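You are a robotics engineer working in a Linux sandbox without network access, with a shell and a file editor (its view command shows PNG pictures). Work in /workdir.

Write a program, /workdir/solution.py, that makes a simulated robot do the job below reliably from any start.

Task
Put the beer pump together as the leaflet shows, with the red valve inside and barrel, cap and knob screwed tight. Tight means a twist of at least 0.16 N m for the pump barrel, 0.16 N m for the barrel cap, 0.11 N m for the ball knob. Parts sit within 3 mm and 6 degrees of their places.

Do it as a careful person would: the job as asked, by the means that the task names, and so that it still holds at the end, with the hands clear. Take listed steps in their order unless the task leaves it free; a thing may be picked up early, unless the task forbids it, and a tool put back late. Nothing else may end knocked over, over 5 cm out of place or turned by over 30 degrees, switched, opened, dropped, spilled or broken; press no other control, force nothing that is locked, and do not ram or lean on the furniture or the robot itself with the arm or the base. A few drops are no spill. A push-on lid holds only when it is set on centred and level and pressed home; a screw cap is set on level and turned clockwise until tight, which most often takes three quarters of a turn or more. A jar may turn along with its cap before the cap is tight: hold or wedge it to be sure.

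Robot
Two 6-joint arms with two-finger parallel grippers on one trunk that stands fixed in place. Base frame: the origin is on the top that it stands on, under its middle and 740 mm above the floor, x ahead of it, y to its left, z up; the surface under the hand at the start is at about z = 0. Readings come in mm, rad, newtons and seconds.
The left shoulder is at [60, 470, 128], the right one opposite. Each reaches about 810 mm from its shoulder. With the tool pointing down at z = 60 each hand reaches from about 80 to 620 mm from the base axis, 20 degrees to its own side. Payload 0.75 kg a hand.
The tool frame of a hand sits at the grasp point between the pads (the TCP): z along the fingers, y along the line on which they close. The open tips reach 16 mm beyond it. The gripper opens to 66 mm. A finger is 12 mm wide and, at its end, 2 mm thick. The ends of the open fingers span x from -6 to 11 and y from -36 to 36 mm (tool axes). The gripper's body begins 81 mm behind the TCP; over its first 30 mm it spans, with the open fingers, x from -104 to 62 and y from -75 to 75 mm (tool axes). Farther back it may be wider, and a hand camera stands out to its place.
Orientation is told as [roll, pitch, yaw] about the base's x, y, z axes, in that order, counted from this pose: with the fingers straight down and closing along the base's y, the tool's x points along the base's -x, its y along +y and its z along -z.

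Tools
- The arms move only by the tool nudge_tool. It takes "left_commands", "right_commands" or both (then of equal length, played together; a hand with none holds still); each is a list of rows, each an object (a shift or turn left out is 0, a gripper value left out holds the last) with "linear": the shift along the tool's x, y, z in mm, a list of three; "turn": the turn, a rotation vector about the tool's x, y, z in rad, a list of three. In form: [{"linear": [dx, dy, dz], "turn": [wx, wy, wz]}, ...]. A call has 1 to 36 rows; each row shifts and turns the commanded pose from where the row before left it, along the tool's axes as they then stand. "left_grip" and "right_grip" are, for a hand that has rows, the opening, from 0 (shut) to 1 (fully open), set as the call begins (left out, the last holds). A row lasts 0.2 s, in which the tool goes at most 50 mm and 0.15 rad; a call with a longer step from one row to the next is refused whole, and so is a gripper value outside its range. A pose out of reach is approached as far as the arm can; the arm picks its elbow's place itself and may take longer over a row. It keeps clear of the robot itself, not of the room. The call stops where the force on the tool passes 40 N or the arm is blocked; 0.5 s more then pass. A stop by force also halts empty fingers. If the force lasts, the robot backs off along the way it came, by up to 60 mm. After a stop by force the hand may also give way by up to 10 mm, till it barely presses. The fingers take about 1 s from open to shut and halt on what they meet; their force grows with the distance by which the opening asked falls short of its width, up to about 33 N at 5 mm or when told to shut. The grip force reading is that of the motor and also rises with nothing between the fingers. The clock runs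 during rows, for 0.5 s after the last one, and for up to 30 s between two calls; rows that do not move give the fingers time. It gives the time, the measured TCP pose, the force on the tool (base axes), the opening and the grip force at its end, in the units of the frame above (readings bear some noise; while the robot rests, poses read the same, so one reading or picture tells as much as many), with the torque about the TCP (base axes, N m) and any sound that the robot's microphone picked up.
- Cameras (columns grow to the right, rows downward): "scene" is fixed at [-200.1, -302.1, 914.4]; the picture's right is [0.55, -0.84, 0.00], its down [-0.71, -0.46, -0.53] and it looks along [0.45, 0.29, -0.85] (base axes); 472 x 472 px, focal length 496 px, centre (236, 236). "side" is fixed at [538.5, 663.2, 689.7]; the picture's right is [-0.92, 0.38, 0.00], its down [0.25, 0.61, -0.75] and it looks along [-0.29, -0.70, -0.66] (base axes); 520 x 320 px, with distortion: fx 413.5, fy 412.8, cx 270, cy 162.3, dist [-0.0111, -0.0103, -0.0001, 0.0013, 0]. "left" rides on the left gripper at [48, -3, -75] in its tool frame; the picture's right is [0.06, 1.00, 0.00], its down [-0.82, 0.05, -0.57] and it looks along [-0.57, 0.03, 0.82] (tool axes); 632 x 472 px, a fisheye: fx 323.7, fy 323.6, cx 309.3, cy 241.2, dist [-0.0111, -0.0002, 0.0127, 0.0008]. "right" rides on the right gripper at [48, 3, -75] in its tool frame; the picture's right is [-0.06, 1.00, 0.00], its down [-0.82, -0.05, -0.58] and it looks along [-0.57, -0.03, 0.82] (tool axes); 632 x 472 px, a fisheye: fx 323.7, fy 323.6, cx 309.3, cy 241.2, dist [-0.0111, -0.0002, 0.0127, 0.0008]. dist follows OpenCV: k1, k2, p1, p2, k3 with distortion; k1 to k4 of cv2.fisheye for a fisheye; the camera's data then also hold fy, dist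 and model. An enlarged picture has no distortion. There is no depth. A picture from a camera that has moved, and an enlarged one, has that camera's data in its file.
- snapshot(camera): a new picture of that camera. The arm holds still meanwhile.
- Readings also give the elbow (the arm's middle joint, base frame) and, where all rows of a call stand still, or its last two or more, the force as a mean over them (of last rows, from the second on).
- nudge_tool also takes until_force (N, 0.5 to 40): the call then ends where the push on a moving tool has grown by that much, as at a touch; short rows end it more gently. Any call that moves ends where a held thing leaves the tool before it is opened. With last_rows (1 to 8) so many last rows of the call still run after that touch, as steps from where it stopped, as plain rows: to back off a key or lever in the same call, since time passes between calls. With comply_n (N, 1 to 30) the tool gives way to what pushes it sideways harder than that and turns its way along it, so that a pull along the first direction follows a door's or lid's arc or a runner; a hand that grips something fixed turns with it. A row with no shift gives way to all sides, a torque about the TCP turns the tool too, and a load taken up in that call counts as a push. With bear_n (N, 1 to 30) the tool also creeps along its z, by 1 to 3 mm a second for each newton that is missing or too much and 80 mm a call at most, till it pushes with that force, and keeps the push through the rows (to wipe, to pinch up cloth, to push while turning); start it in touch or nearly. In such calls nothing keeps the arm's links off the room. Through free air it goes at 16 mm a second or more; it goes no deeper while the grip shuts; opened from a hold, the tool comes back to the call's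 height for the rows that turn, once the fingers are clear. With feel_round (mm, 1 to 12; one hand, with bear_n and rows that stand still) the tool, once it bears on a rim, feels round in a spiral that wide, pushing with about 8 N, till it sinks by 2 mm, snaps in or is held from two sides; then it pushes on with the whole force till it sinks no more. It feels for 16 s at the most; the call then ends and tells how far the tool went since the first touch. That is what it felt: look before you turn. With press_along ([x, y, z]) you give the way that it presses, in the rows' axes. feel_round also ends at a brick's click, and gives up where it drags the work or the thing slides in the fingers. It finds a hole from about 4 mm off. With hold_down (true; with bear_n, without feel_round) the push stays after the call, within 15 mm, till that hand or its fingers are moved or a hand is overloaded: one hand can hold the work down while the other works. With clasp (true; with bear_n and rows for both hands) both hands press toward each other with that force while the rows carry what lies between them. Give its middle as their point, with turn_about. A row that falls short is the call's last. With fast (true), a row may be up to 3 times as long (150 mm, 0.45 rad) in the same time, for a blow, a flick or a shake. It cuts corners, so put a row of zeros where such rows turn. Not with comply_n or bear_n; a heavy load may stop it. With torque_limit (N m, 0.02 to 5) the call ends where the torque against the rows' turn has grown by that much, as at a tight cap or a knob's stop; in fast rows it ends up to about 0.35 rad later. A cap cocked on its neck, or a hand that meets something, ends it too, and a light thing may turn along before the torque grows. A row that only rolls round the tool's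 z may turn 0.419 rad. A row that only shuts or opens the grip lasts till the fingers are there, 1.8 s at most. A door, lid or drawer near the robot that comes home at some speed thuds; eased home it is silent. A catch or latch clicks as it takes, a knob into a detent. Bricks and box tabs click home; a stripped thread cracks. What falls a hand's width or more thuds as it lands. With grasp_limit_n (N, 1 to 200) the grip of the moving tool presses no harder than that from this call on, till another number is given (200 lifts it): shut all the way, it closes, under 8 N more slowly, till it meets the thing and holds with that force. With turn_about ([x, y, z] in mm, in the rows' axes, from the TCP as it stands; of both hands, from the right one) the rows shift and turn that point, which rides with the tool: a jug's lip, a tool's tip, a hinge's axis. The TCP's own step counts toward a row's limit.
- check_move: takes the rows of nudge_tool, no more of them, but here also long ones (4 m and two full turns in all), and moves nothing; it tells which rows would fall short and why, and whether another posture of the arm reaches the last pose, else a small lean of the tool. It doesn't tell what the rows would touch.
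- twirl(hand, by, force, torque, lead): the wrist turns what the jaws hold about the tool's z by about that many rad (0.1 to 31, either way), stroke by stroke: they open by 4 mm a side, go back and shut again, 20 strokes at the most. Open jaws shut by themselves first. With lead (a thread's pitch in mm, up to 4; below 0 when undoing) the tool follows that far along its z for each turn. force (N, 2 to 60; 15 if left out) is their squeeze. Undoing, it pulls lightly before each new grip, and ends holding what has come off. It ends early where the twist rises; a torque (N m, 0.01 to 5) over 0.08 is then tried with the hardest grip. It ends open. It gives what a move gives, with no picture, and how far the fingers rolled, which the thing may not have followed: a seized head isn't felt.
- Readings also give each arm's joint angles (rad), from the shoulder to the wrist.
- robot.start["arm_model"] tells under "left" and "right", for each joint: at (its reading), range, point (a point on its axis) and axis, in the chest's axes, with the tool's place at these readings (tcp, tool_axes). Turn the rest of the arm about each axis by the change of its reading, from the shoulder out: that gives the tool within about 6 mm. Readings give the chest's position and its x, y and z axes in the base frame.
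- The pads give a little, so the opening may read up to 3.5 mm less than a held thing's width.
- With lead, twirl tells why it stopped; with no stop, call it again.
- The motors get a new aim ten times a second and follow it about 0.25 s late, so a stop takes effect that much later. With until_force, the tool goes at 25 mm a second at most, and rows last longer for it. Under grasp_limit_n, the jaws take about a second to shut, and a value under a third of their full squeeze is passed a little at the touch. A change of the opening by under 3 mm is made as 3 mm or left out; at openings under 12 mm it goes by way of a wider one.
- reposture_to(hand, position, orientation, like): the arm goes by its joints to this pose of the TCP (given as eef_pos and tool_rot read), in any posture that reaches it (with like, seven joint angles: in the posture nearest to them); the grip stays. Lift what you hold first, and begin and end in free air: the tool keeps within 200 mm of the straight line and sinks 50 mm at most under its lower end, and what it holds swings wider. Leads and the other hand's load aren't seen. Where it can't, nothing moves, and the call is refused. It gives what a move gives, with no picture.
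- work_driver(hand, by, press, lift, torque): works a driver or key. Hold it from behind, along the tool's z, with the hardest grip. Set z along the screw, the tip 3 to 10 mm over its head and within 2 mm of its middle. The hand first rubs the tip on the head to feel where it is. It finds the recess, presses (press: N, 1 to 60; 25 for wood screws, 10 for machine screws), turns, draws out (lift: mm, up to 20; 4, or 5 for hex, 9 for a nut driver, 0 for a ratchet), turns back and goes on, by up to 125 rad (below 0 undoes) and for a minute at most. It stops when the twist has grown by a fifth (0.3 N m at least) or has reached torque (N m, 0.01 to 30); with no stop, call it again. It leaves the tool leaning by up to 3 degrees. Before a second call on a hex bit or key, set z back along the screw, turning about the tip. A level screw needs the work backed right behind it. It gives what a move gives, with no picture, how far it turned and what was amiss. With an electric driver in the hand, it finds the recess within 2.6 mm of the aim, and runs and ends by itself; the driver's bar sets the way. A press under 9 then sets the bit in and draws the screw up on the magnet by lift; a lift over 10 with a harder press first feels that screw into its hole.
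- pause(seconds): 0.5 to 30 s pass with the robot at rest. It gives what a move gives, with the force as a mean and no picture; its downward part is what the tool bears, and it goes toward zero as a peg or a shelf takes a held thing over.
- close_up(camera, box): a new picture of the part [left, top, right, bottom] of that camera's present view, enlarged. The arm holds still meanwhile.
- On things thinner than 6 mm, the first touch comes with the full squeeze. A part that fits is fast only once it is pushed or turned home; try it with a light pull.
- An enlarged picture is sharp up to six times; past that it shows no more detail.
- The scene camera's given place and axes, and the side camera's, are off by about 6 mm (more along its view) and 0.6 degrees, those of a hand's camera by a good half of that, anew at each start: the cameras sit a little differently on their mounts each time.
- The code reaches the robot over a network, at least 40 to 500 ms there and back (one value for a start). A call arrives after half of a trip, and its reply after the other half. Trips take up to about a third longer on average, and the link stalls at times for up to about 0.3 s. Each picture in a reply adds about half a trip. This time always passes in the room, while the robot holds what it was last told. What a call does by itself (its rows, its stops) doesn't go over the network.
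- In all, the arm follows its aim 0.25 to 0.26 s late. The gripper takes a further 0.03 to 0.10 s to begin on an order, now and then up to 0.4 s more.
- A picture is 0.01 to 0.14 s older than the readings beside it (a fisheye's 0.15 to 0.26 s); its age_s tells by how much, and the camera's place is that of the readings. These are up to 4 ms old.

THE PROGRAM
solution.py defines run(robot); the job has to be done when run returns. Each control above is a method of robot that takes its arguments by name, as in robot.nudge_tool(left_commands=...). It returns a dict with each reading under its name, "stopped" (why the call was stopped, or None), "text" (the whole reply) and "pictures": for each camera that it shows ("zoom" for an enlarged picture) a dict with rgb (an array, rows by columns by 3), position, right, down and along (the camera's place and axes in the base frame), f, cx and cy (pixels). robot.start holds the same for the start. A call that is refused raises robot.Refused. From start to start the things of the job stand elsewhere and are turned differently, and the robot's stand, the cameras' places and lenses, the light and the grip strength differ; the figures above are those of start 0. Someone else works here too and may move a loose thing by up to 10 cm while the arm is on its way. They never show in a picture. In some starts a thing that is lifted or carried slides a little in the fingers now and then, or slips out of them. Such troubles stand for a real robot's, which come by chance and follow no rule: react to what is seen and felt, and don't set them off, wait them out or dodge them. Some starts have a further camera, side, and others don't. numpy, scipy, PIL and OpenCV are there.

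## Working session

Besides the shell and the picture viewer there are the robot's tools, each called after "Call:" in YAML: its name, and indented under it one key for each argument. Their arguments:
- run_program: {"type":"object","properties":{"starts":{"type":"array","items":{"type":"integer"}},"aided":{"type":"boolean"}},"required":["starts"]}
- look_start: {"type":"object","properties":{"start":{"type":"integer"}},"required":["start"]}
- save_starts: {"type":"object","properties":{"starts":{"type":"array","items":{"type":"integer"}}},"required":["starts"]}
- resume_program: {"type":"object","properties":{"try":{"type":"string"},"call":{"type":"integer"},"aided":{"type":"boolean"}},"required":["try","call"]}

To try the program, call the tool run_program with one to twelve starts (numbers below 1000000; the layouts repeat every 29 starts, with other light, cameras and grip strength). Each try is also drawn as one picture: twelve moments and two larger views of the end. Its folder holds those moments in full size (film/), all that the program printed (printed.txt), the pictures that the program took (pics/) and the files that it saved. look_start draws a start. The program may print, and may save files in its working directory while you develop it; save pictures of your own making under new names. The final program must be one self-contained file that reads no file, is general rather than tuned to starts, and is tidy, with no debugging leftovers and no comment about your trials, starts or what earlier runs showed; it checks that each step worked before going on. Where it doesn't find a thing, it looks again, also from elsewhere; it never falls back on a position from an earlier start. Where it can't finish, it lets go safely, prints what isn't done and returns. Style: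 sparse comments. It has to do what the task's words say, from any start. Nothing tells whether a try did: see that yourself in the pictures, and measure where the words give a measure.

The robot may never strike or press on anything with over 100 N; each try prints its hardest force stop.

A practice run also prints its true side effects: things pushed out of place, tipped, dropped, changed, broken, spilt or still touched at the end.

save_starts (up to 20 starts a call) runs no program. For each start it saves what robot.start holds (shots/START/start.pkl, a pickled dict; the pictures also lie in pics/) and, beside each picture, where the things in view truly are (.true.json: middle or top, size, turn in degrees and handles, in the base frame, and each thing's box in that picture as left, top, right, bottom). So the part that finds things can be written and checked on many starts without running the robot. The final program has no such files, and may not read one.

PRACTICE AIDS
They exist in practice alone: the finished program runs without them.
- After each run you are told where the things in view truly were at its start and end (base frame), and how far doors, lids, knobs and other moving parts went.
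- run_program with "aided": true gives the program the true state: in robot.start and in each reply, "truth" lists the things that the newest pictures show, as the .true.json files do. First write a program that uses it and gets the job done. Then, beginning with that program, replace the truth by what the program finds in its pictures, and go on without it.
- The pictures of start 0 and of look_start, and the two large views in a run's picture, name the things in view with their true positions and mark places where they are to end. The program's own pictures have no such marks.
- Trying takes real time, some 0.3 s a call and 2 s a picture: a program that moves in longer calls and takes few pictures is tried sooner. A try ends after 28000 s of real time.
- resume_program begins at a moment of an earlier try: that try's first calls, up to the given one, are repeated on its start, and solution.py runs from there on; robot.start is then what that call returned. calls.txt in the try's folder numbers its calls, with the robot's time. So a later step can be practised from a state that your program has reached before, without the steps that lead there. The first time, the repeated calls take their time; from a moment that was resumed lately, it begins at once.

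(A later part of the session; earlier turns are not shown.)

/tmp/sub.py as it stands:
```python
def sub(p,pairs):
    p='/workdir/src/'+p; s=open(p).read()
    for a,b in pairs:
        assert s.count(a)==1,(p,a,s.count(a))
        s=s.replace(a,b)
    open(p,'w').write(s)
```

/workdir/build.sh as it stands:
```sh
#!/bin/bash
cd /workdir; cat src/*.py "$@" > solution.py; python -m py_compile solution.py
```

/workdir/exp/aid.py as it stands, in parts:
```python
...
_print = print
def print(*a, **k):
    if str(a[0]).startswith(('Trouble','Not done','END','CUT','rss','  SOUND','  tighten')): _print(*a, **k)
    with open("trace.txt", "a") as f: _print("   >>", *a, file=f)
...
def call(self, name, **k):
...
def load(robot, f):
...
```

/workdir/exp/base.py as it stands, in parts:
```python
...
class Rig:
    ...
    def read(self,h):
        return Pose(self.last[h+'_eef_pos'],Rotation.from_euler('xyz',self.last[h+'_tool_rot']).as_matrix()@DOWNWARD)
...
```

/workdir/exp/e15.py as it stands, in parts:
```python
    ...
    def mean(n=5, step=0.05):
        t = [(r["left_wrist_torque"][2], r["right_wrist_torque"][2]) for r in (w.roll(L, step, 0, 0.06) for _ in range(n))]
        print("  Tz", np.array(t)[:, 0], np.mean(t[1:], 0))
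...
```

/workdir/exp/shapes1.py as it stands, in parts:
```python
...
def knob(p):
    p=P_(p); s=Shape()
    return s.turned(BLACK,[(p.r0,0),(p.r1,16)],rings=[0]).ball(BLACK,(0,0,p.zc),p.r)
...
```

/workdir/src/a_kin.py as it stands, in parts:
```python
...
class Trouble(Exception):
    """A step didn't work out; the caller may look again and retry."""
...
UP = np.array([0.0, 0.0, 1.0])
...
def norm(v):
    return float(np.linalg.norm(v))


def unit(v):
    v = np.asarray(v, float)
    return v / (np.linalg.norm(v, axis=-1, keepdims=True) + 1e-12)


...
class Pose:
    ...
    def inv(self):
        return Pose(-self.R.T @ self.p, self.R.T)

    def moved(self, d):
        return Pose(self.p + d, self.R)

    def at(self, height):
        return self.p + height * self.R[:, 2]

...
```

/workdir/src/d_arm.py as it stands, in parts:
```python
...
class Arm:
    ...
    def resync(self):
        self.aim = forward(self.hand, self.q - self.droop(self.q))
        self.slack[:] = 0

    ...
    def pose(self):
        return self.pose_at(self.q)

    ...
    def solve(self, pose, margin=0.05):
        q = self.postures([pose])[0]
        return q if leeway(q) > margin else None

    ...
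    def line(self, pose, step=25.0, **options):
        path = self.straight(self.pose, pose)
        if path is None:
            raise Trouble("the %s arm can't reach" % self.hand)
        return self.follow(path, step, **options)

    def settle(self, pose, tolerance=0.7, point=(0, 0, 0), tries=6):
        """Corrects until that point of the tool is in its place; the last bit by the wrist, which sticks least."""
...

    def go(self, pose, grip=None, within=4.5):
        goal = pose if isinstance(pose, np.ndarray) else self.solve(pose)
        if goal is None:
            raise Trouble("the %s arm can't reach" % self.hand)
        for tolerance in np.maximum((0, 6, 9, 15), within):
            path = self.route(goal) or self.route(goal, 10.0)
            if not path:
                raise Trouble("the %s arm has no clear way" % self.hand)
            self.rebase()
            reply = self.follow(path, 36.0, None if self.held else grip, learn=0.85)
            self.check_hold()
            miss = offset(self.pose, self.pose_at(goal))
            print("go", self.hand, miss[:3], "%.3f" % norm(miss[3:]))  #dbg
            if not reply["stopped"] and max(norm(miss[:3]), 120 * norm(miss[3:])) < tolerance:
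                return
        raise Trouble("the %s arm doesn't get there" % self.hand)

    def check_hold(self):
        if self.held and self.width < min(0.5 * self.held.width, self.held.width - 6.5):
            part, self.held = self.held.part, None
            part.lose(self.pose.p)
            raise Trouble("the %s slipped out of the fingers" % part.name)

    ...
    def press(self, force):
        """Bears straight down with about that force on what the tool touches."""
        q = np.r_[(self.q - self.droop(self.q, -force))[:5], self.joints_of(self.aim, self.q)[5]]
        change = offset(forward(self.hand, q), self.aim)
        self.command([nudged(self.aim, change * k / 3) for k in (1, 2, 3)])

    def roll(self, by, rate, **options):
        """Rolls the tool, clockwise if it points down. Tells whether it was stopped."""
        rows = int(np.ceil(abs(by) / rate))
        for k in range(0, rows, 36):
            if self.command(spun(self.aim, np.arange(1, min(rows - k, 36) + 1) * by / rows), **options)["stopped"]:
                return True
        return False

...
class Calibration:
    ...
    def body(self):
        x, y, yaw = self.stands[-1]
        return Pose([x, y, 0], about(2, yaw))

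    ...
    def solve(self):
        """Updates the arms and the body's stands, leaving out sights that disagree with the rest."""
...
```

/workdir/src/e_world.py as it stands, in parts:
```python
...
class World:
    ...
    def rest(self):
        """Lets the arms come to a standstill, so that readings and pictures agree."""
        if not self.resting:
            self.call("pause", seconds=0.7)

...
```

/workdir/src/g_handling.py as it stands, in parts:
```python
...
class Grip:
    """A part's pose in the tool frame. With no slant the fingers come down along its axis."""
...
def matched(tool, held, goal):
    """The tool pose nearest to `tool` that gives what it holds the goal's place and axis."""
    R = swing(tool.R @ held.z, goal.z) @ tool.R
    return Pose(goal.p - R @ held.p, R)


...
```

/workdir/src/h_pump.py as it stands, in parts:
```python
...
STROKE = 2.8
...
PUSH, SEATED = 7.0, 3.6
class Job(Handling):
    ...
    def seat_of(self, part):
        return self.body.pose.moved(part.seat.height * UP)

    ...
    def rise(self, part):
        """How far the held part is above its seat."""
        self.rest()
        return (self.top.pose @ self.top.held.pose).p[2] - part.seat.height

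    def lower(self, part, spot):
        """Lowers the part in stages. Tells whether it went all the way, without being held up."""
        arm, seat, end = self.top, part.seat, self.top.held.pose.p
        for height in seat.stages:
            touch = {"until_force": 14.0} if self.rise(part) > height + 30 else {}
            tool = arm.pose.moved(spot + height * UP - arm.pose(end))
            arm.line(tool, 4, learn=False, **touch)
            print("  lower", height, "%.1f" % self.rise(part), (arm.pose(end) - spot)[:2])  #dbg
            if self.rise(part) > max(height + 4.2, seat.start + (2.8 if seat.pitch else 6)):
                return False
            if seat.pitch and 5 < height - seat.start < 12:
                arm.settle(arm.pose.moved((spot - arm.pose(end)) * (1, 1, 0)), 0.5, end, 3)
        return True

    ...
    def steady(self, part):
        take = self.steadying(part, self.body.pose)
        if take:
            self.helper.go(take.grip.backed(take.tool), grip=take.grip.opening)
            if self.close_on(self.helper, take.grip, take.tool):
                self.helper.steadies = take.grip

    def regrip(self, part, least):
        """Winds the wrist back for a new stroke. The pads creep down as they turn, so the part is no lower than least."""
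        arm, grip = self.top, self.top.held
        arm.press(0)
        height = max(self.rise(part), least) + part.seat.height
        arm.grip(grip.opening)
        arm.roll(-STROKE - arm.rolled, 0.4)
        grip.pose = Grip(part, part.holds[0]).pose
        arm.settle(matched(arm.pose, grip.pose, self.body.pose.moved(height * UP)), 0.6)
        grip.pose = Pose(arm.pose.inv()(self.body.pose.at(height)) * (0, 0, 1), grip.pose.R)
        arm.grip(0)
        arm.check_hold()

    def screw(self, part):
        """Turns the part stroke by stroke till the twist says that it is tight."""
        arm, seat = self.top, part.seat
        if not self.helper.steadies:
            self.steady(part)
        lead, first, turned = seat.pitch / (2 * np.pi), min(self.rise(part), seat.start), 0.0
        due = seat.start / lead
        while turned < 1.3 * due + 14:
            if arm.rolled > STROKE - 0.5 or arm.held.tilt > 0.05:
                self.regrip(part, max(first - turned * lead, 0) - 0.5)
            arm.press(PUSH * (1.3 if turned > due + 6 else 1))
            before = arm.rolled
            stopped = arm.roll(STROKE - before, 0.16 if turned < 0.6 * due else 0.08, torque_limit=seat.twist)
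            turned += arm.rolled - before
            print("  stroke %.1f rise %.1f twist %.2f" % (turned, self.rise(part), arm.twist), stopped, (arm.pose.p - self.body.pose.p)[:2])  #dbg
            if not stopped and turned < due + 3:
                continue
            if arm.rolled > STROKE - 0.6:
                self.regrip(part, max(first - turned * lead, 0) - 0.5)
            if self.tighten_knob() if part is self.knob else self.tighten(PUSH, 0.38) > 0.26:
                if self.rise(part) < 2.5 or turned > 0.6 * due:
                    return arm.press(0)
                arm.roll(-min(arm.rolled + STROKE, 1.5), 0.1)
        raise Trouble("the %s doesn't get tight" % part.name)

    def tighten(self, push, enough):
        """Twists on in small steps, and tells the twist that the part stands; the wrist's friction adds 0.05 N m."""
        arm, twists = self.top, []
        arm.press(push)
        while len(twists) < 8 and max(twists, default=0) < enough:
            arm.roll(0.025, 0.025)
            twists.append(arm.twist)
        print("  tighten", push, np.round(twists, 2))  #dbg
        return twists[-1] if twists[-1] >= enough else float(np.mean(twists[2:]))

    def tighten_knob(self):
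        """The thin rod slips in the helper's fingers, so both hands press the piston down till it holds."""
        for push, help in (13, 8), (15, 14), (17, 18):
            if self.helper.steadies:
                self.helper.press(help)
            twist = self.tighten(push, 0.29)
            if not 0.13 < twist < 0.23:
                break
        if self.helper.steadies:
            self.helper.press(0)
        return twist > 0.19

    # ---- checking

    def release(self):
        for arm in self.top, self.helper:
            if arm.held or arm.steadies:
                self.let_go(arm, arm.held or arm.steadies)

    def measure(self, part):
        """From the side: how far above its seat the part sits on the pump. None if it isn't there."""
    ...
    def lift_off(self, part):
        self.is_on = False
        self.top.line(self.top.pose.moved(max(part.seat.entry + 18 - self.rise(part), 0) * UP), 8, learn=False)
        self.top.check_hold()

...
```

```bash
cd /workdir && cat > /tmp/p2.py <<'E'
import sys; sys.path.insert(0,'/tmp')
from sub import sub
sub('d_arm.py', [
('''    def go(self, pose, grip=None, within=4.5):
        goal = pose if isinstance(pose, np.ndarray) else self.solve(pose)
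''', '''    def go(self, to, grip=None):
        """Goes round whatever is in the way, to a pose or, less exactly, to a posture."""
        goal, least = (self.solve(to), 4.5) if isinstance(to, Pose) else (to, 15)
'''),
('''np.maximum((0, 6, 9, 15), within)''', '''np.maximum((0, 6, 9, 15), least)'''),
])
sub('g_handling.py', [('learn=False', 'learn=0')])
sub('h_pump.py', [
('arm.line(tool, 4, learn=False', 'arm.line(tool, 4, learn=0'),
('8, learn=False', '8, learn=0'),
('''    def regrip(self, part, least):
        """Winds the wrist back for a new stroke. The pads creep down as they turn, so the part is no lower than least."""
        arm, grip = self.top, self.top.held
        arm.press(0)
        height = max(self.rise(part), least) + part.seat.height
        arm.grip(grip.opening)
        arm.roll(-STROKE - arm.rolled, 0.4)
        grip.pose = Grip(part, part.holds[0]).pose
        arm.settle(matched(arm.pose, grip.pose, self.body.pose.moved(height * UP)), 0.6)
        grip.pose = Pose(arm.pose.inv()(self.body.pose.at(height)) * (0, 0, 1), grip.pose.R)
        arm.grip(0)
        arm.check_hold()
''', '''    def ease_off(self):
        """Ends the push. The pump may have slid meanwhile, and the hand with it."""
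        arm = self.top
        arm.press(0)
        self.rest()
        slide = ((arm.pose @ arm.held.pose).p - self.body.pose.p) * (1, 1, 0)
        self.body.pose = self.body.pose.moved(unit(slide) * max(norm(slide) - 3, 0))

    def regrip(self, part, least, higher=0.0, width=0.0):
        """Winds the wrist back for a new stroke. The pads creep down as they turn, so the part is no lower than least."""
        arm, grip = self.top, self.top.held
        self.ease_off()
        height = max(self.rise(part), least) + part.seat.height
        arm.grip(grip.opening)
        arm.roll(-STROKE - arm.rolled, 0.4)
        grip.pose = Grip(part, part.holds[0]).pose
        arm.settle(matched(arm.pose, grip.pose, self.body.pose.moved((height + higher) * UP)), 0.6)
        grip.pose = Pose(arm.pose.inv()(self.body.pose.at(height)) * (0, 0, 1), grip.pose.R)
        arm.grip(width)
        arm.check_hold()
'''),
])
s = open('src/h_pump.py').read()
a, b = s.index('    def screw(self'), s.index('    # ---- checking')
s = s[:a] + '''    def screw(self, part):
        """Turns the part stroke by stroke till the twist says that it is tight."""
        arm, seat = self.top, part.seat
        if not self.helper.steadies:
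            self.steady(part)
        lead, first, turned = seat.pitch / (2 * np.pi), min(self.rise(part), seat.start), 0.0
        due = seat.start / lead

        def least():
            return max(first - turned * lead, 0) - 0.5

        while turned < 1.3 * due + 14:
            if arm.rolled > STROKE - 0.5 or arm.held.tilt > 0.05:
                self.regrip(part, least())
            arm.press(PUSH * (1.3 if turned > due + 6 else 1))
            before = arm.rolled
            stopped = arm.roll(STROKE - before, 0.16 if turned < 0.6 * due else 0.08, torque_limit=seat.twist)
            turned += arm.rolled - before
            print("  stroke %.1f rise %.1f twist %.2f" % (turned, self.rise(part), arm.twist), stopped, (arm.pose.p - self.body.pose.p)[:2])  #dbg
            if not stopped and turned < due + 3:
                continue
            if self.rise(part) > 2.5 and turned < 0.6 * due:
                turned += self.free_up(part)
            elif self.tighten_knob(least()) if part is self.knob else self.tighten(part, least()):
                return self.ease_off()
        raise Trouble("the %s doesn't get tight" % part.name)

    def free_up(self, part):
        """A part that binds too early sits askew on its thread: it is turned back a little."""
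        arm = self.top
        if self.twist_on(PUSH, part.seat.twist + 0.06, 6) > part.seat.twist:
            arm.roll(-min(arm.rolled + STROKE, 1.5), 0.1)
        return 0.3

    def twist_on(self, push, enough, steps):
        """Twists on in small steps, and tells the twist that the part stands; the wrist's friction adds 0.04 N m."""
        arm, twists = self.top, []
        arm.press(push)
        while len(twists) < steps and max(twists, default=0) < enough:
            arm.roll(0.025, 0.025)
            twists.append(arm.twist)
        print("  tighten", push, np.round(twists, 2), "Fz", arm.world.last[arm.hand + "_ft_force"][2], "grip", arm.world.last[arm.hand + "_gripper_force"], "w", arm.width)  #dbg
        return twists[-1] if twists[-1] >= enough else float(np.mean(twists[-6:]))

    def tighten(self, part, least):
        if self.top.rolled > STROKE - 0.6:
            self.regrip(part, least)
        return self.twist_on(PUSH, 0.38, 10) > 0.26

    def tighten_knob(self, least):
        """The thin rod slips in the helper's fingers, so the fingertips bear on the ball till the piston holds too."""
        self.regrip(self.knob, least, 29, 27)
        self.top.press(12)
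        for push, wanted in (27, 0.165), (32, 0.15):
            twist = self.twist_on(push, 0.25, 16)
            if twist > wanted:
                return True
            if twist < 0.13:
                break
        self.regrip(self.knob, least)
        return False

''' + s[b:]
open('src/h_pump.py','w').write(s)
E
python /tmp/p2.py; cat > exp/e19.py <<'E'
def yaws(w):
    r = w.call("snapshot", camera="scene"); T = r.get("truth") or []
    T = T["things"] if isinstance(T, dict) else T
    return {t["name"].split()[-1]: (t["yaw"], t["centre"][2]) for t in T if t["name"] in ("ball knob", "pump plunger", "beer pump body")}
def run(robot):
    w = load(robot, "/workdir/runs/033_start13/ck_knob_on.pkl"); a, h = w.top, w.helper
    a.resync(); _print(yaws(w))
    a.held.pose = Pose(a.pose.inv()(w.body.pose.at(259)) * (0, 0, 1), a.held.pose.R)
    _print(w.tighten_knob(-0.5), a.pose.p, yaws(w))
    _print("again", w.twist_on(27, .25, 12), a.pose.p, yaws(w))
    a.grip(0)
    _print("shut", w.twist_on(27, .25, 12), a.pose.p, yaws(w))
    _print("32", w.twist_on(32, .25, 12), a.pose.p, yaws(w))
    w.ease_off(); w.knob.pose = w.seat_of(w.knob); w.release(); _print(w.measure(w.knob), yaws(w))
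E
./build.sh exp/aid.py exp/e19.py
```

```text
(no output)
```

Call:
resume_program:
  try: "033_start13"
  call: 659
  aided: true

```text
start 13: the program ran to its end; ended at 1436 s after 76 calls; force stops 0; side effects: none; picture: runs/037_start13/film.png
truly, at the start (base frame, mm): check valve middle [368.0, 322.0, 12.0], turned -34.0 degrees; pump plunger middle [329.0, 88.0, 88.0], turned -93.0 degrees; pump barrel middle [283.0, -305.0, 21.0], turned 46.0 degrees; barrel cap middle [405.0, -180.0, 12.0], turned 58.0 degrees; ball knob middle [121.0, -33.0, 17.0], turned -170.0 degrees; beer pump body middle [293.0, -50.0, 42.0], turned -90.0 degrees; drying block middle [315.0, 195.0, 9.0], turned -90.0 degrees; leaflet middle [554.0, 19.0, 133.0], turned -89.0 degrees
truly, at the end (base frame, mm): pump plunger middle [163.0, 134.0, 182.0], turned 19.0 degrees; pump barrel middle [163.0, 134.0, 137.0], turned 101.0 degrees; barrel cap middle [163.0, 134.0, 202.0], turned -105.0 degrees; ball knob middle [163.0, 134.0, 282.0], turned 134.0 degrees; beer pump body middle [147.0, 128.0, 42.0], turned -70.0 degrees; drying block middle [315.0, 195.0, 9.0], turned -90.0 degrees
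{'plunger': (59.0, 182.0), 'knob': (-178.0, 282.0), 'body': (-69.0, 42.0)}
  tighten 27 [0.14 0.16 0.13 0.1  0.13 0.15 0.17 0.11 0.13 0.13 0.17 0.18 0.21 0.15 0.18 0.18] Fz 21.2 grip 12.6 w 30.0
True [162.   135.24 309.69] {'plunger': (46.0, 182.0), 'knob': (165.0, 281.0), 'body': (-69.0, 42.0)}
  tighten 27 [0.14 0.13 0.15 0.15 0.19 0.21 0.21 0.16 0.2  0.15 0.15 0.13] Fz 24.2 grip 13.3 w 30.4
again 0.16654523599656065 [163.17 134.75 309.21] {'plunger': (33.0, 182.0), 'knob': (150.0, 281.0), 'body': (-70.0, 42.0)}
  tighten 27 [0.14 0.2  0.11 0.24 0.16 0.23 0.17 0.17 0.26] Fz 22.6 grip 23.1 w 30.2
shut 0.26121229534873314 [163.37 134.36 309.12] {'plunger': (22.0, 182.0), 'knob': (137.0, 281.0), 'body': (-70.0, 42.0)}
  tighten 32 [0.13 0.26] Fz 32.0 grip 22.5 w 30.2
32 0.2648250408951736 [163.37 134.36 309.13] {'plunger': (19.0, 182.0), 'knob': (134.0, 281.0), 'body': (-70.0, 42.0)}
1.017476643855673 {'plunger': (19.0, 182.0), 'knob': (134.0, 282.0), 'body': (-70.0, 42.0)}
```

```bash
cd /workdir && cat > /tmp/p3.py <<'E'
import sys; sys.path.insert(0,'/tmp')
from sub import sub
sub('h_pump.py', [
('''        self.top.press(12)
        for push, wanted in (27, 0.165), (32, 0.15):
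            twist = self.twist_on(push, 0.25, 16)
''', '''        self.top.press(12)
        self.top.grip(0)
        for push, wanted in (29, 0.17), (33, 0.15):
            twist = self.twist_on(push, 0.3, 18)
'''),
('np.mean(twists[-6:])', 'np.mean(twists[-8:])'),
])
E
python /tmp/p3.py; ./build.sh exp/aid.py exp/e19.py
```

```text
(no output)
```

Call:
resume_program:
  try: "033_start13"
  call: 659
  aided: true

```text
start 13: the program ran to its end; ended at 1466 s after 110 calls; force stops 0; side effects: none; picture: runs/038_start13/film.png
truly, at the start (base frame, mm): check valve middle [368.0, 322.0, 12.0], turned -34.0 degrees; pump plunger middle [329.0, 88.0, 88.0], turned -93.0 degrees; pump barrel middle [283.0, -305.0, 21.0], turned 46.0 degrees; barrel cap middle [405.0, -180.0, 12.0], turned 58.0 degrees; ball knob middle [121.0, -33.0, 17.0], turned -170.0 degrees; beer pump body middle [293.0, -50.0, 42.0], turned -90.0 degrees; drying block middle [315.0, 195.0, 9.0], turned -90.0 degrees; leaflet middle [554.0, 19.0, 133.0], turned -89.0 degrees
truly, at the end (base frame, mm): pump plunger middle [163.0, 133.0, 182.0], turned -25.0 degrees; pump barrel middle [163.0, 133.0, 137.0], turned 100.0 degrees; barrel cap middle [163.0, 133.0, 202.0], turned -106.0 degrees; ball knob middle [164.0, 133.0, 282.0], turned 84.0 degrees; beer pump body middle [147.0, 128.0, 42.0], turned -70.0 degrees; drying block middle [315.0, 195.0, 9.0], turned -90.0 degrees
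{'plunger': (59.0, 182.0), 'knob': (-178.0, 282.0), 'body': (-69.0, 42.0)}
  tighten 29 [0.14 0.16 0.21 0.16 0.14 0.14 0.14 0.15 0.15 0.12 0.1  0.17 0.17 0.17 0.18 0.18 0.18 0.16] Fz 26.8 grip 21.4 w 27.0
  tighten 33 [0.19 0.21 0.18 0.17 0.12 0.16 0.18 0.19 0.19 0.17 0.2  0.15 0.17 0.21 0.19 0.23 0.18 0.25] Fz 29.0 grip 22.1 w 27.0
True [162.59 135.35 312.4 ] {'plunger': (21.0, 182.0), 'knob': (135.0, 281.0), 'body': (-70.0, 42.0)}
  tighten 27 [0.18 0.14 0.13 0.22 0.16 0.21 0.2  0.19 0.14 0.24 0.2  0.17] Fz 23.8 grip 21.3 w 27.2
again 0.1892268327905542 [163.09 134.66 312.21] {'plunger': (5.0, 182.0), 'knob': (118.0, 281.0), 'body': (-70.0, 42.0)}
  tighten 27 [0.18 0.23 0.23 0.16 0.19 0.18 0.13 0.15 0.14 0.13 0.17 0.2 ] Fz 27.0 grip 21.7 w 27.2
shut 0.16176728940404664 [163.19 134.17 312.31] {'plunger': (-11.0, 182.0), 'knob': (100.0, 281.0), 'body': (-70.0, 42.0)}
  tighten 32 [0.16 0.17 0.19 0.19 0.13 0.2  0.2  0.17 0.2  0.21 0.17 0.17] Fz 29.1 grip 21.5 w 27.2
32 0.18251797522988267 [163.09 133.78 312.2 ] {'plunger': (-25.0, 182.0), 'knob': (84.0, 281.0), 'body': (-70.0, 42.0)}
0.7341765878874185 {'plunger': (-25.0, 182.0), 'knob': (84.0, 282.0), 'body': (-70.0, 42.0)}
```

```bash
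cd /workdir && ./build.sh exp/aid.py
```

```text
(no output)
```

Call:
run_program:
  starts: [15,17,19,21,22,23,24,25,26,27,28]

```text
start 15: the program ran to its end; ended at 1536 s after 792 calls; force stops 0; side effects: none; picture: runs/039_start15/film.png
truly, at the start (base frame, mm): check valve middle [175.0, 208.0, 12.0], turned 67.0 degrees; pump plunger middle [126.0, 206.0, 88.0], turned -168.0 degrees; pump barrel middle [378.0, -102.0, 21.0], turned -100.0 degrees; barrel cap middle [400.0, -252.0, 12.0], turned 51.0 degrees; ball knob middle [260.0, -71.0, 17.0], turned -53.0 degrees; beer pump body middle [243.0, 100.0, 42.0], turned -90.0 degrees; drying block middle [265.0, 345.0, 9.0], turned -90.0 degrees; leaflet middle [592.0, 204.0, 133.0], turned -103.0 degrees; folded tea towel middle [610.0, -390.0, 8.0], turned -78.0 degrees
truly, at the end (base frame, mm): check valve middle [268.0, 139.0, 83.0], turned 5.0 degrees; pump plunger middle [269.0, 138.0, 182.0], turned 46.0 degrees; pump barrel middle [268.0, 138.0, 137.0], turned 83.0 degrees; barrel cap middle [268.0, 138.0, 202.0], turned -151.0 degrees; ball knob middle [268.0, 138.0, 282.0], turned -1.0 degrees; drying block middle [265.0, 345.0, 9.0], turned -90.0 degrees; beer pump body middle [251.0, 136.0, 42.0], turned -83.0 degrees
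  tighten 7.0 [0.09 0.36 0.35 0.33 0.37 0.35 0.38 0.36 0.28 0.13] Fz 8.1 grip 30.8 w 36.8
  tighten 7.0 [0.13 0.31 0.31 0.38 0.38] Fz 4.3 grip 31.7 w 46.8
  STOP 740 stopped in row 1 (left hand): the held thing left the tool; the commanded pose is now the 
  tighten 29 [0.13 0.11 0.17 0.14 0.12 0.14 0.16 0.16 0.14 0.19 0.15 0.18 0.17 0.16 0.15 0.14 0.13 0.18] Fz 26.0 grip 25.2 w 0.0
  tighten 33 [0.21 0.16 0.19 0.16 0.2  0.18 0.14 0.16 0.19 0.21 0.21 0.17 0.16 0.17 0.2  0.14 0.16 0.15] Fz 29.9 grip 24.8 w 0.0
END calls 792 pics 67 cpu 243
rss 183

start 17: the program ran to its end; ended at 1863 s after 911 calls; force stops 0; side effects: none; picture: runs/039_start17/film.png
truly, at the start (base frame, mm): check valve middle [256.0, 377.0, 12.0], turned -143.0 degrees; pump plunger middle [456.0, 155.0, 88.0], turned 66.0 degrees; pump barrel middle [379.0, -308.0, 21.0], turned -35.0 degrees; barrel cap middle [438.0, -66.0, 12.0], turned 23.0 degrees; ball knob middle [136.0, -293.0, 17.0], turned -161.0 degrees; beer pump body middle [293.0, 50.0, 42.0], turned -90.0 degrees; drying block middle [315.0, 295.0, 9.0], turned -90.0 degrees; leaflet middle [611.0, 89.0, 133.0], turned -93.0 degrees
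truly, at the end (base frame, mm): check valve middle [230.0, 113.0, 83.0], turned 166.0 degrees; pump plunger middle [229.0, 112.0, 182.0], turned -99.0 degrees; pump barrel middle [230.0, 112.0, 137.0], turned 15.0 degrees; barrel cap middle [230.0, 112.0, 202.0], turned -7.0 degrees; ball knob middle [229.0, 112.0, 282.0], turned -106.0 degrees; drying block middle [315.0, 295.0, 9.0], turned -90.0 degrees; beer pump body middle [213.0, 108.0, 42.0], turned -74.0 degrees
  tighten 7.0 [0.36 0.35 0.35 0.35 0.36 0.42] Fz 6.9 grip 23.7 w 36.4
Trouble: the barrel cap has turned in the fingers.
  tighten 7.0 [0.36 0.35 0.37 0.36 0.34 0.37 0.39] Fz 8.4 grip 23.3 w 45.7
  STOP 828 stopped in row 1 (left hand): the held thing left the tool; the commanded pose is now the 
  tighten 29 [0.1  0.07 0.08 0.04 0.02 0.06 0.02 0.06 0.03 0.07 0.07 0.04 0.05 0.05 0.05 0.07 0.05 0.05] Fz 2.4 grip 18.3 w 0.0
  tighten 29 [0.17 0.15 0.2  0.2  0.19 0.21 0.22 0.18 0.18 0.18 0.2  0.19 0.17 0.2  0.22 0.24 0.22 0.19] Fz 28.3 grip 21.2 w 26.6
END calls 911 pics 72 cpu 240
rss 182

start 19: the program ran to its end; ended at 1692 s after 752 calls; force stops 0; side effects: none; picture: runs/039_start19/film.png
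truly, at the start (base frame, mm): check valve middle [159.0, -140.0, 12.0], turned -7.0 degrees; pump plunger middle [126.0, 257.0, 88.0], turned -55.0 degrees; pump barrel middle [216.0, -18.0, 21.0], turned 87.0 degrees; barrel cap middle [338.0, -316.0, 12.0], turned 135.0 degrees; ball knob middle [282.0, -184.0, 17.0], turned 70.0 degrees; beer pump body middle [293.0, -50.0, 42.0], turned -90.0 degrees; drying block middle [315.0, 195.0, 9.0], turned -90.0 degrees; leaflet middle [654.0, -92.0, 133.0], turned -99.0 degrees
truly, at the end (base frame, mm): check valve middle [180.0, 157.0, 83.0], turned -97.0 degrees; pump plunger middle [180.0, 157.0, 182.0], turned -123.0 degrees; pump barrel middle [180.0, 158.0, 137.0], turned -83.0 degrees; barrel cap middle [180.0, 158.0, 202.0], turned -172.0 degrees; ball knob middle [180.0, 157.0, 282.0], turned -164.0 degrees; beer pump body middle [164.0, 152.0, 42.0], turned -72.0 degrees; drying block middle [315.0, 195.0, 9.0], turned -90.0 degrees
  tighten 7.0 [0.33 0.26 0.37 0.31 0.33 0.41] Fz 8.3 grip 31.7 w 36.2
  tighten 7.0 [0.34 0.32 0.36 0.37 0.38 0.36 0.39] Fz 4.5 grip 32.1 w 45.4
  tighten 29 [0.14 0.17 0.12 0.19 0.14 0.15 0.16 0.13 0.17 0.19 0.17 0.17 0.2  0.14 0.17 0.13 0.13 0.22] Fz 26.3 grip 23.8 w 0.0
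  tighten 33 [0.21 0.19 0.2  0.19 0.18 0.2  0.14 0.17 0.18 0.18 0.18 0.16 0.18 0.17 0.23 0.18 0.19 0.19] Fz 26.0 grip 24.0 w 0.0
END calls 752 pics 67 cpu 250
rss 182

start 21: the program ran to its end; ended at 2105 s after 1245 calls; force stops 0; side effects: none; picture: runs/039_start21/film.png
truly, at the start (base frame, mm): check valve middle [232.0, 222.0, 12.0], turned 133.0 degrees; pump plunger middle [416.0, 32.0, 88.0], turned 59.0 degrees; pump barrel middle [418.0, -313.0, 21.0], turned -56.0 degrees; barrel cap middle [361.0, -108.0, 12.0], turned 73.0 degrees; ball knob middle [122.0, -110.0, 17.0], turned -73.0 degrees; beer pump body middle [293.0, 50.0, 42.0], turned -90.0 degrees; drying block middle [315.0, 295.0, 9.0], turned -90.0 degrees; leaflet middle [593.0, 171.0, 133.0], turned -80.0 degrees
truly, at the end (base frame, mm): check valve middle [242.0, 95.0, 83.0], turned 38.0 degrees; pump plunger middle [242.0, 95.0, 182.0], turned -93.0 degrees; pump barrel middle [242.0, 95.0, 137.0], turned -25.0 degrees; barrel cap middle [242.0, 95.0, 202.0], turned -82.0 degrees; ball knob middle [242.0, 95.0, 282.0], turned -89.0 degrees; drying block middle [315.0, 295.0, 9.0], turned -90.0 degrees; beer pump body middle [226.0, 102.0, 42.0], turned -112.0 degrees
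  tighten 7.0 [0.12 0.36 0.37 0.31 0.36 0.34 0.37 0.49] Fz 5.4 grip 29.2 w 36.2
  tighten 7.0 [0.28 0.27 0.32 0.3  0.33 0.35 0.37 0.36 0.38 0.41] Fz 4.7 grip 28.7 w 45.5
  tighten 29 [0.11 0.12 0.19 0.08 0.17 0.11 0.13 0.09 0.15 0.13 0.12 0.1  0.14 0.1  0.12 0.13 0.12 0.14] Fz 26.3 grip 23.9 w 26.1
  STOP 740 stopped in row 3 (left hand): the held thing left the tool; the commanded pose is now the 
  tighten 29 [0.15 0.08 0.12 0.06 0.13 0.09 0.14 0.07 0.1  0.17 0.05 0.13 0.11 0.13 0.07 0.08 0.09 0.13] Fz 23.5 grip 19.9 w 0.0
  tighten 29 [0.14 0.14 0.15 0.14 0.12 0.15 0.17 0.07 0.11 0.14 0.12 0.1  0.13 0.13 0.12 0.14 0.11 0.07] Fz 33.0 grip 22.8 w 0.0
  tighten 29 [0.08 0.07 0.09 0.13 0.08 0.08 0.15 0.15 0.14 0.08 0.11 0.11 0.14 0.03 0.14 0.1  0.16 0.13] Fz 29.3 grip 22.1 w 0.0
  tighten 29 [0.07 0.16 0.09 0.15 0.13 0.09 0.11 0.2  0.1  0.11 0.09 0.15 0.17 0.14 0.12 0.1  0.11 0.12] Fz 30.0 grip 22.2 w 0.0
  tighten 29 [0.1  0.14 0.14 0.08 0.14 0.11 0.09 0.13 0.11 0.14 0.07 0.11 0.09 0.12 0.13 0.15 0.13 0.17] Fz 25.7 grip 22.7 w 0.0
  tighten 29 [0.14 0.07 0.12 0.12 0.17 0.09 0.09 0.1  0.09 0.09 0.08 0.14 0.15 0.06 0.13 0.11 0.08 0.17] Fz 29.2 grip 22.4 w 0.0
  tighten 29 [0.13 0.17 0.14 0.16 0.11 0.16 0.16 0.11 0.1  0.12 0.11 0.12 0.13 0.12 0.12 0.09 0.05 0.14] Fz 23.1 grip 23.1 w 0.0
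  tighten 29 [0.15 0.15 0.19 0.2  0.18 0.12 0.14 0.13 0.14 0.11 0.09 0.13 0.11 0.11 0.09 0.15 0.09 0.1 ] Fz 30.6 grip 22.3 w 0.0
  tighten 29 [0.19 0.17 0.16 0.16 0.18 0.2  0.15 0.19 0.15 0.11 0.14 0.17 0.15 0.17 0.19 0.13 0.16 0.11] Fz 30.9 grip 23.1 w 0.0
  tighten 33 [0.15 0.16 0.2  0.12 0.16 0.16 0.17 0.13 0.14 0.18 0.18 0.18 0.12 0.13 0.1  0.17 0.19 0.18] Fz 35.7 grip 22.7 w 0.0
END calls 1245 pics 62 cpu 207
rss 184

start 22: the program ran to its end; ended at 1495 s after 836 calls; force stops 1, the hardest at 43 N; side effects: none; picture: runs/039_start22/film.png
truly, at the start (base frame, mm): check valve middle [85.0, 212.0, 12.0], turned -1.0 degrees; pump plunger middle [147.0, 129.0, 88.0], turned 32.0 degrees; pump barrel middle [190.0, -278.0, 21.0], turned -142.0 degrees; barrel cap middle [366.0, -115.0, 12.0], turned -128.0 degrees; ball knob middle [197.0, -43.0, 17.0], turned 73.0 degrees; beer pump body middle [243.0, 100.0, 42.0], turned -90.0 degrees; leaflet middle [568.0, 174.0, 133.0], turned -103.0 degrees; drying block middle [265.0, 345.0, 9.0], turned -90.0 degrees; folded tea towel middle [610.0, -390.0, 8.0], turned -78.0 degrees
truly, at the end (base frame, mm): check valve middle [268.0, 135.0, 83.0], turned -3.0 degrees; pump plunger middle [269.0, 134.0, 182.0], turned 135.0 degrees; pump barrel middle [268.0, 134.0, 137.0], turned -48.0 degrees; barrel cap middle [268.0, 134.0, 202.0], turned -52.0 degrees; ball knob middle [268.0, 134.0, 282.0], turned -109.0 degrees; drying block middle [265.0, 345.0, 9.0], turned -90.0 degrees; beer pump body middle [251.0, 133.0, 42.0], turned -85.0 degrees
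  STOP 158 stopped in row 1 (right hand): the force on the tool passed its limit at 43 N (the reading
  tighten 7.0 [0.32 0.32 0.31 0.34 0.34 0.34 0.36 0.37 0.52] Fz 8.5 grip 32.1 w 36.8
  tighten 7.0 [0.13 0.31 0.34 0.36 0.36 0.34 0.35 0.37 0.58] Fz 4.1 grip 31.3 w 45.5
  tighten 29 [0.06 0.09 0.13 0.11 0.08 0.11 0.14 0.07 0.08 0.07 0.13 0.12 0.09 0.1  0.07 0.1  0.09 0.06] Fz 25.0 grip 22.2 w 0.0
  tighten 29 [0.16 0.09 0.11 0.12 0.06 0.13 0.09 0.15 0.11 0.13 0.12 0.12 0.12 0.12 0.17 0.14 0.13 0.13] Fz 28.7 grip 22.4 w 0.0
  tighten 33 [0.08 0.11 0.11 0.11 0.13 0.16 0.19 0.1  0.16 0.13 0.12 0.14 0.18 0.11 0.17 0.15 0.16 0.21] Fz 30.9 grip 21.9 w 0.0
END calls 836 pics 66 cpu 224
rss 184

start 23: the program ran to its end; ended at 1602 s after 898 calls; force stops 0; side effects: none; picture: runs/039_start23/film.png
truly, at the start (base frame, mm): check valve middle [292.0, 313.0, 12.0], turned -162.0 degrees; pump plunger middle [122.0, 180.0, 88.0], turned -71.0 degrees; pump barrel middle [473.0, -276.0, 21.0], turned 96.0 degrees; barrel cap middle [158.0, -192.0, 12.0], turned 128.0 degrees; ball knob middle [275.0, -207.0, 17.0], turned 87.0 degrees; beer pump body middle [293.0, -50.0, 42.0], turned -90.0 degrees; leaflet middle [540.0, 40.0, 133.0], turned -94.0 degrees; drying block middle [315.0, 195.0, 9.0], turned -90.0 degrees
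truly, at the end (base frame, mm): check valve middle [188.0, 78.0, 83.0], turned 136.0 degrees; pump plunger middle [188.0, 77.0, 182.0], turned 25.0 degrees; pump barrel middle [188.0, 78.0, 137.0], turned 100.0 degrees; barrel cap middle [188.0, 78.0, 202.0], turned -88.0 degrees; ball knob middle [188.0, 77.0, 282.0], turned 157.0 degrees; drying block middle [315.0, 195.0, 9.0], turned -90.0 degrees; beer pump body middle [172.0, 73.0, 42.0], turned -74.0 degrees
  tighten 7.0 [0.28 0.34 0.35 0.34 0.37 0.39] Fz 4.5 grip 33.3 w 36.4
Trouble: the left arm can't reach over the pump.
  tighten 7.0 [0.33 0.33 0.35 0.34 0.37 0.35 0.37 0.39] Fz 6.9 grip 33.2 w 45.4
  STOP 796 stopped in row 1 (left hand): the held thing left the tool; the commanded pose is now the 
  tighten 29 [0.1  0.06 0.06 0.07 0.05 0.08 0.05 0.08 0.06 0.02 0.06 0.09 0.04 0.04 0.09 0.03 0.07 0.04] Fz 0.5 grip 25.8 w 0.0
  tighten 29 [0.2  0.13 0.17 0.19 0.18 0.16 0.15 0.16 0.22 0.16 0.16 0.19 0.15 0.14 0.12 0.21 0.15 0.19] Fz 25.5 grip 25.7 w 0.0
  tighten 33 [0.19 0.18 0.17 0.18 0.18 0.19 0.18 0.19 0.16 0.26 0.17 0.19 0.19 0.17 0.19 0.22 0.18 0.2 ] Fz 30.2 grip 25.9 w 0.0
END calls 898 pics 69 cpu 223
rss 182

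start 24: the program ran to its end; ended at 1519 s after 696 calls; force stops 0; side effects: none; picture: runs/039_start24/film.png
truly, at the start (base frame, mm): check valve middle [127.0, 170.0, 12.0], turned -126.0 degrees; pump plunger middle [146.0, 65.0, 88.0], turned 40.0 degrees; pump barrel middle [353.0, -225.0, 21.0], turned -47.0 degrees; barrel cap middle [203.0, -44.0, 12.0], turned 0.0 degrees; ball knob middle [60.0, -144.0, 17.0], turned 172.0 degrees; beer pump body middle [243.0, 100.0, 42.0], turned -90.0 degrees; leaflet middle [525.0, 151.0, 133.0], turned -108.0 degrees; drying block middle [265.0, 345.0, 9.0], turned -90.0 degrees; folded tea towel middle [610.0, -390.0, 8.0], turned -78.0 degrees
truly, at the end (base frame, mm): check valve middle [248.0, 136.0, 83.0], turned -141.0 degrees; pump plunger middle [248.0, 136.0, 182.0], turned -24.0 degrees; pump barrel middle [248.0, 136.0, 137.0], turned 37.0 degrees; barrel cap middle [248.0, 136.0, 202.0], turned 65.0 degrees; ball knob middle [248.0, 136.0, 282.0], turned 78.0 degrees; drying block middle [265.0, 345.0, 9.0], turned -90.0 degrees; beer pump body middle [231.0, 136.0, 42.0], turned -89.0 degrees
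  tighten 7.0 [0.21 0.32 0.33 0.35 0.39] Fz 5.7 grip 33.3 w 36.3
  tighten 7.0 [0.3  0.35 0.34 0.34 0.32 0.36 0.37 0.53] Fz 4.9 grip 33.3 w 45.5
  STOP 597 stopped in row 1 (left hand): the held thing left the tool; the commanded pose is now the 
  tighten 29 [0.06 0.11 0.03 0.07 0.1  0.05 0.08 0.05 0.07 0.04 0.11 0.06 0.06 0.07 0.03 0.06 0.04 0.03] Fz -2.3 grip 25.7 w 0.0
  tighten 29 [0.17 0.19 0.13 0.18 0.16 0.17 0.11 0.14 0.1  0.11 0.12 0.12 0.12 0.13 0.17 0.15 0.13 0.13] Fz 27.6 grip 25.7 w 0.0
  tighten 33 [0.16 0.14 0.14 0.18 0.22 0.13 0.11 0.16 0.13 0.15 0.2  0.21 0.18 0.18 0.15 0.17 0.16 0.13] Fz 35.9 grip 25.2 w 0.0
END calls 696 pics 57 cpu 189
rss 184

start 25: the program ran to its end; ended at 1292 s after 704 calls; force stops 0; side effects: none; picture: runs/039_start25/film.png
truly, at the start (base frame, mm): check valve middle [125.0, 192.0, 12.0], turned -70.0 degrees; pump plunger middle [320.0, 351.0, 88.0], turned -166.0 degrees; pump barrel middle [116.0, -166.0, 21.0], turned 87.0 degrees; barrel cap middle [238.0, -73.0, 12.0], turned -50.0 degrees; ball knob middle [277.0, -257.0, 17.0], turned 77.0 degrees; beer pump body middle [243.0, 100.0, 42.0], turned -90.0 degrees; leaflet middle [495.0, 167.0, 133.0], turned -99.0 degrees; drying block middle [265.0, 345.0, 9.0], turned -90.0 degrees
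truly, at the end (base frame, mm): check valve middle [230.0, 136.0, 83.0], turned -77.0 degrees; pump plunger middle [231.0, 135.0, 182.0], turned 85.0 degrees; pump barrel middle [230.0, 136.0, 137.0], turned 112.0 degrees; barrel cap middle [230.0, 136.0, 202.0], turned 12.0 degrees; ball knob middle [231.0, 135.0, 282.0], turned -148.0 degrees; drying block middle [265.0, 345.0, 9.0], turned -90.0 degrees; beer pump body middle [213.0, 133.0, 42.0], turned -82.0 degrees; leaflet middle [495.0, 167.0, 133.0], turned -99.0 degrees
  tighten 7.0 [0.28 0.33 0.32 0.25 0.26 0.06 0.15 0.16 0.13 0.25] Fz 3.9 grip 31.0 w 36.2
  tighten 7.0 [0.26 0.52] Fz 9.3 grip 30.5 w 36.2
  tighten 7.0 [0.11 0.34 0.3  0.34 0.36 0.33 0.34 0.59] Fz 6.6 grip 30.9 w 45.6
  STOP 652 stopped in row 1 (left hand): the held thing left the tool; the commanded pose is now the 
  tighten 29 [0.1  0.15 0.15 0.15 0.13 0.14 0.17 0.16 0.11 0.19 0.14 0.12 0.12 0.14 0.16 0.15 0.17 0.12] Fz 25.3 grip 23.2 w 0.0
  tighten 33 [0.13 0.16 0.17 0.19 0.18 0.19 0.23 0.16 0.15 0.15 0.17 0.19 0.2  0.17 0.19 0.18 0.17 0.23] Fz 29.0 grip 22.9 w 0.0
END calls 704 pics 59 cpu 193
rss 180

start 26: the program ran to its end; ended at 1490 s after 776 calls; force stops 0; side effects: none; picture: runs/039_start26/film.png
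truly, at the start (base frame, mm): check valve middle [291.0, 220.0, 12.0], turned 171.0 degrees; pump plunger middle [177.0, 225.0, 88.0], turned 29.0 degrees; pump barrel middle [272.0, -75.0, 21.0], turned -105.0 degrees; barrel cap middle [259.0, -263.0, 12.0], turned -141.0 degrees; ball knob middle [429.0, -186.0, 17.0], turned 178.0 degrees; beer pump body middle [243.0, 100.0, 42.0], turned -90.0 degrees; leaflet middle [488.0, 187.0, 133.0], turned -107.0 degrees; drying block middle [265.0, 345.0, 9.0], turned -90.0 degrees
truly, at the end (base frame, mm): check valve middle [184.0, 123.0, 83.0], turned 101.0 degrees; pump plunger middle [184.0, 122.0, 182.0], turned -152.0 degrees; pump barrel middle [184.0, 123.0, 137.0], turned -55.0 degrees; barrel cap middle [184.0, 123.0, 202.0], turned 5.0 degrees; ball knob middle [184.0, 122.0, 282.0], turned 122.0 degrees; drying block middle [265.0, 345.0, 9.0], turned -90.0 degrees; beer pump body middle [167.0, 118.0, 42.0], turned -76.0 degrees; leaflet middle [488.0, 187.0, 133.0], turned -107.0 degrees
  tighten 7.0 [0.12 0.27 0.38] Fz 8.3 grip 33.0 w 36.1
  tighten 7.0 [0.27 0.32 0.29 0.36 0.36 0.36 0.37 0.37 0.56] Fz 5.3 grip 32.4 w 46.0
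  tighten 29 [0.07 0.13 0.07 0.09 0.14 0.1  0.11 0.15 0.1  0.12 0.12 0.13 0.11 0.08 0.15 0.16 0.16 0.11] Fz 28.1 grip 25.8 w 0.0
  tighten 29 [0.12 0.15 0.12 0.11 0.11 0.09 0.14 0.12 0.12 0.14 0.11 0.13 0.19 0.16 0.16 0.17 0.16 0.12] Fz 22.9 grip 25.7 w 0.0
  tighten 33 [0.09 0.09 0.14 0.14 0.12 0.1  0.19 0.16 0.14 0.17 0.16 0.19 0.12 0.12 0.18 0.17 0.13 0.22] Fz 27.9 grip 25.4 w 0.0
END calls 776 pics 63 cpu 218
rss 186

start 27: the program ran to its end; ended at 1709 s after 910 calls; force stops 0; side effects: none; picture: runs/039_start27/film.png
truly, at the start (base frame, mm): check valve middle [338.0, 327.0, 12.0], turned -80.0 degrees; pump plunger middle [128.0, -34.0, 88.0], turned 172.0 degrees; pump barrel middle [310.0, -179.0, 21.0], turned 91.0 degrees; barrel cap middle [280.0, -311.0, 12.0], turned 70.0 degrees; ball knob middle [235.0, -134.0, 17.0], turned -7.0 degrees; beer pump body middle [243.0, 0.0, 42.0], turned -90.0 degrees; leaflet middle [530.0, 50.0, 133.0], turned -87.0 degrees; drying block middle [265.0, 245.0, 9.0], turned -90.0 degrees; folded tea towel middle [610.0, -490.0, 8.0], turned -78.0 degrees
truly, at the end (base frame, mm): check valve middle [124.0, 201.0, 83.0], turned 175.0 degrees; pump plunger middle [123.0, 200.0, 182.0], turned -15.0 degrees; pump barrel middle [123.0, 201.0, 137.0], turned 109.0 degrees; barrel cap middle [123.0, 201.0, 202.0], turned -52.0 degrees; ball knob middle [123.0, 200.0, 282.0], turned 91.0 degrees; beer pump body middle [106.0, 199.0, 42.0], turned -83.0 degrees; drying block middle [265.0, 245.0, 9.0], turned -90.0 degrees
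  tighten 7.0 [0.09 0.32 0.34 0.38 0.36 0.4 ] Fz 7.4 grip 24.1 w 36.3
  tighten 7.0 [0.06 0.34 0.39] Fz 7.7 grip 24.1 w 46.9
  STOP 656 stopped in row 1 (left hand): the held thing left the tool; the commanded pose is now the 
  tighten 29 [0.1  0.06 0.07 0.05 0.07 0.04 0.04 0.05 0.02 0.08 0.06 0.04 0.06 0.06 0.08 0.06 0.03 0.04] Fz 0.1 grip 18.6 w 0.0
  tighten 29 [0.09 0.07 0.14 0.1  0.14 0.12 0.11 0.14 0.1  0.12 0.12 0.12 0.1  0.1  0.14 0.08 0.11 0.08] Fz 29.6 grip 19.1 w 0.0
  tighten 29 [0.16 0.13 0.14 0.1  0.16 0.1  0.08 0.14 0.1  0.08 0.14 0.13 0.1  0.16 0.15 0.09 0.1  0.09] Fz 28.3 grip 19.0 w 0.0
  STOP 805 stopped in row 1 (left hand): the held thing left the tool; the commanded pose is now the 
  tighten 29 [0.1  0.09 0.1  0.12 0.1  0.12 0.14 0.13 0.16 0.12 0.09 0.14 0.11 0.13 0.09 0.08 0.11 0.08] Fz 30.4 grip 17.2 w 0.0
  tighten 29 [0.1  0.1  0.08 0.11 0.09 0.1  0.12 0.15 0.08 0.14 0.14 0.13 0.15 0.11 0.17 0.17 0.1  0.16] Fz 22.9 grip 18.8 w 0.0
  tighten 33 [0.17 0.13 0.09 0.12 0.12 0.14 0.08 0.18 0.12 0.14 0.15 0.2  0.16 0.14 0.14 0.18 0.16 0.19] Fz 32.0 grip 18.4 w 0.0
END calls 910 pics 59 cpu 252
rss 184

start 28: the program ran to its end; ended at 2187 s after 1164 calls; force stops 0; side effects: none; picture: runs/039_start28/film.png
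truly, at the start (base frame, mm): check valve middle [250.0, 342.0, 12.0], turned 70.0 degrees; pump plunger middle [295.0, 252.0, 88.0], turned 23.0 degrees; pump barrel middle [263.0, 61.0, 21.0], turned 172.0 degrees; barrel cap middle [310.0, -384.0, 12.0], turned 36.0 degrees; ball knob middle [436.0, -263.0, 17.0], turned 135.0 degrees; leaflet middle [528.0, 23.0, 133.0], turned -83.0 degrees; drying block middle [215.0, 195.0, 9.0], turned -90.0 degrees; beer pump body middle [193.0, -50.0, 42.0], turned -90.0 degrees
truly, at the end (base frame, mm): check valve middle [204.0, -157.0, 83.0], turned -51.0 degrees; pump plunger middle [204.0, -157.0, 182.0], turned -43.0 degrees; pump barrel middle [204.0, -157.0, 137.0], turned -156.0 degrees; barrel cap middle [204.0, -157.0, 202.0], turned -78.0 degrees; ball knob middle [204.0, -157.0, 282.0], turned -49.0 degrees; beer pump body middle [193.0, -144.0, 42.0], turned -140.0 degrees; drying block middle [215.0, 195.0, 9.0], turned -90.0 degrees
  tighten 7.0 [0.16 0.31 0.29 0.33 0.35 0.33 0.34 0.36 0.39] Fz 4.4 grip 32.1 w 36.2
  STOP 546 stopped in row 8 (right hand): the force on the tool changed by as much as was asked; the 
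Trouble: the barrel cap doesn't go on.
Trouble: the barrel cap has turned in the fingers.
  tighten 7.0 [0.37 0.35 0.38] Fz 7.6 grip 31.3 w 46.8
  tighten 29 [0.14 0.1  0.15 0.09 0.14 0.12 0.15 0.12 0.09 0.11 0.11 0.17 0.14 0.18 0.15 0.17 0.16 0.11] Fz 26.1 grip 24.9 w 0.0
  tighten 33 [0.22 0.17 0.16 0.16 0.16 0.18 0.13 0.14 0.15 0.13 0.14 0.14 0.13 0.15 0.16 0.1  0.16 0.12] Fz 28.9 grip 24.8 w 0.0
  tighten 29 [0.14 0.16 0.09 0.11 0.14 0.09 0.18 0.18 0.14 0.13 0.12 0.13 0.09 0.12 0.12 0.13 0.11 0.07] Fz 25.7 grip 22.5 w 0.0
  tighten 29 [0.11 0.11 0.14 0.11 0.13 0.16 0.18 0.08 0.15 0.17 0.19 0.17 0.19 0.17 0.2  0.18 0.16 0.16] Fz 30.0 grip 24.8 w 0.0
END calls 1164 pics 95 cpu 348
rss 190
```

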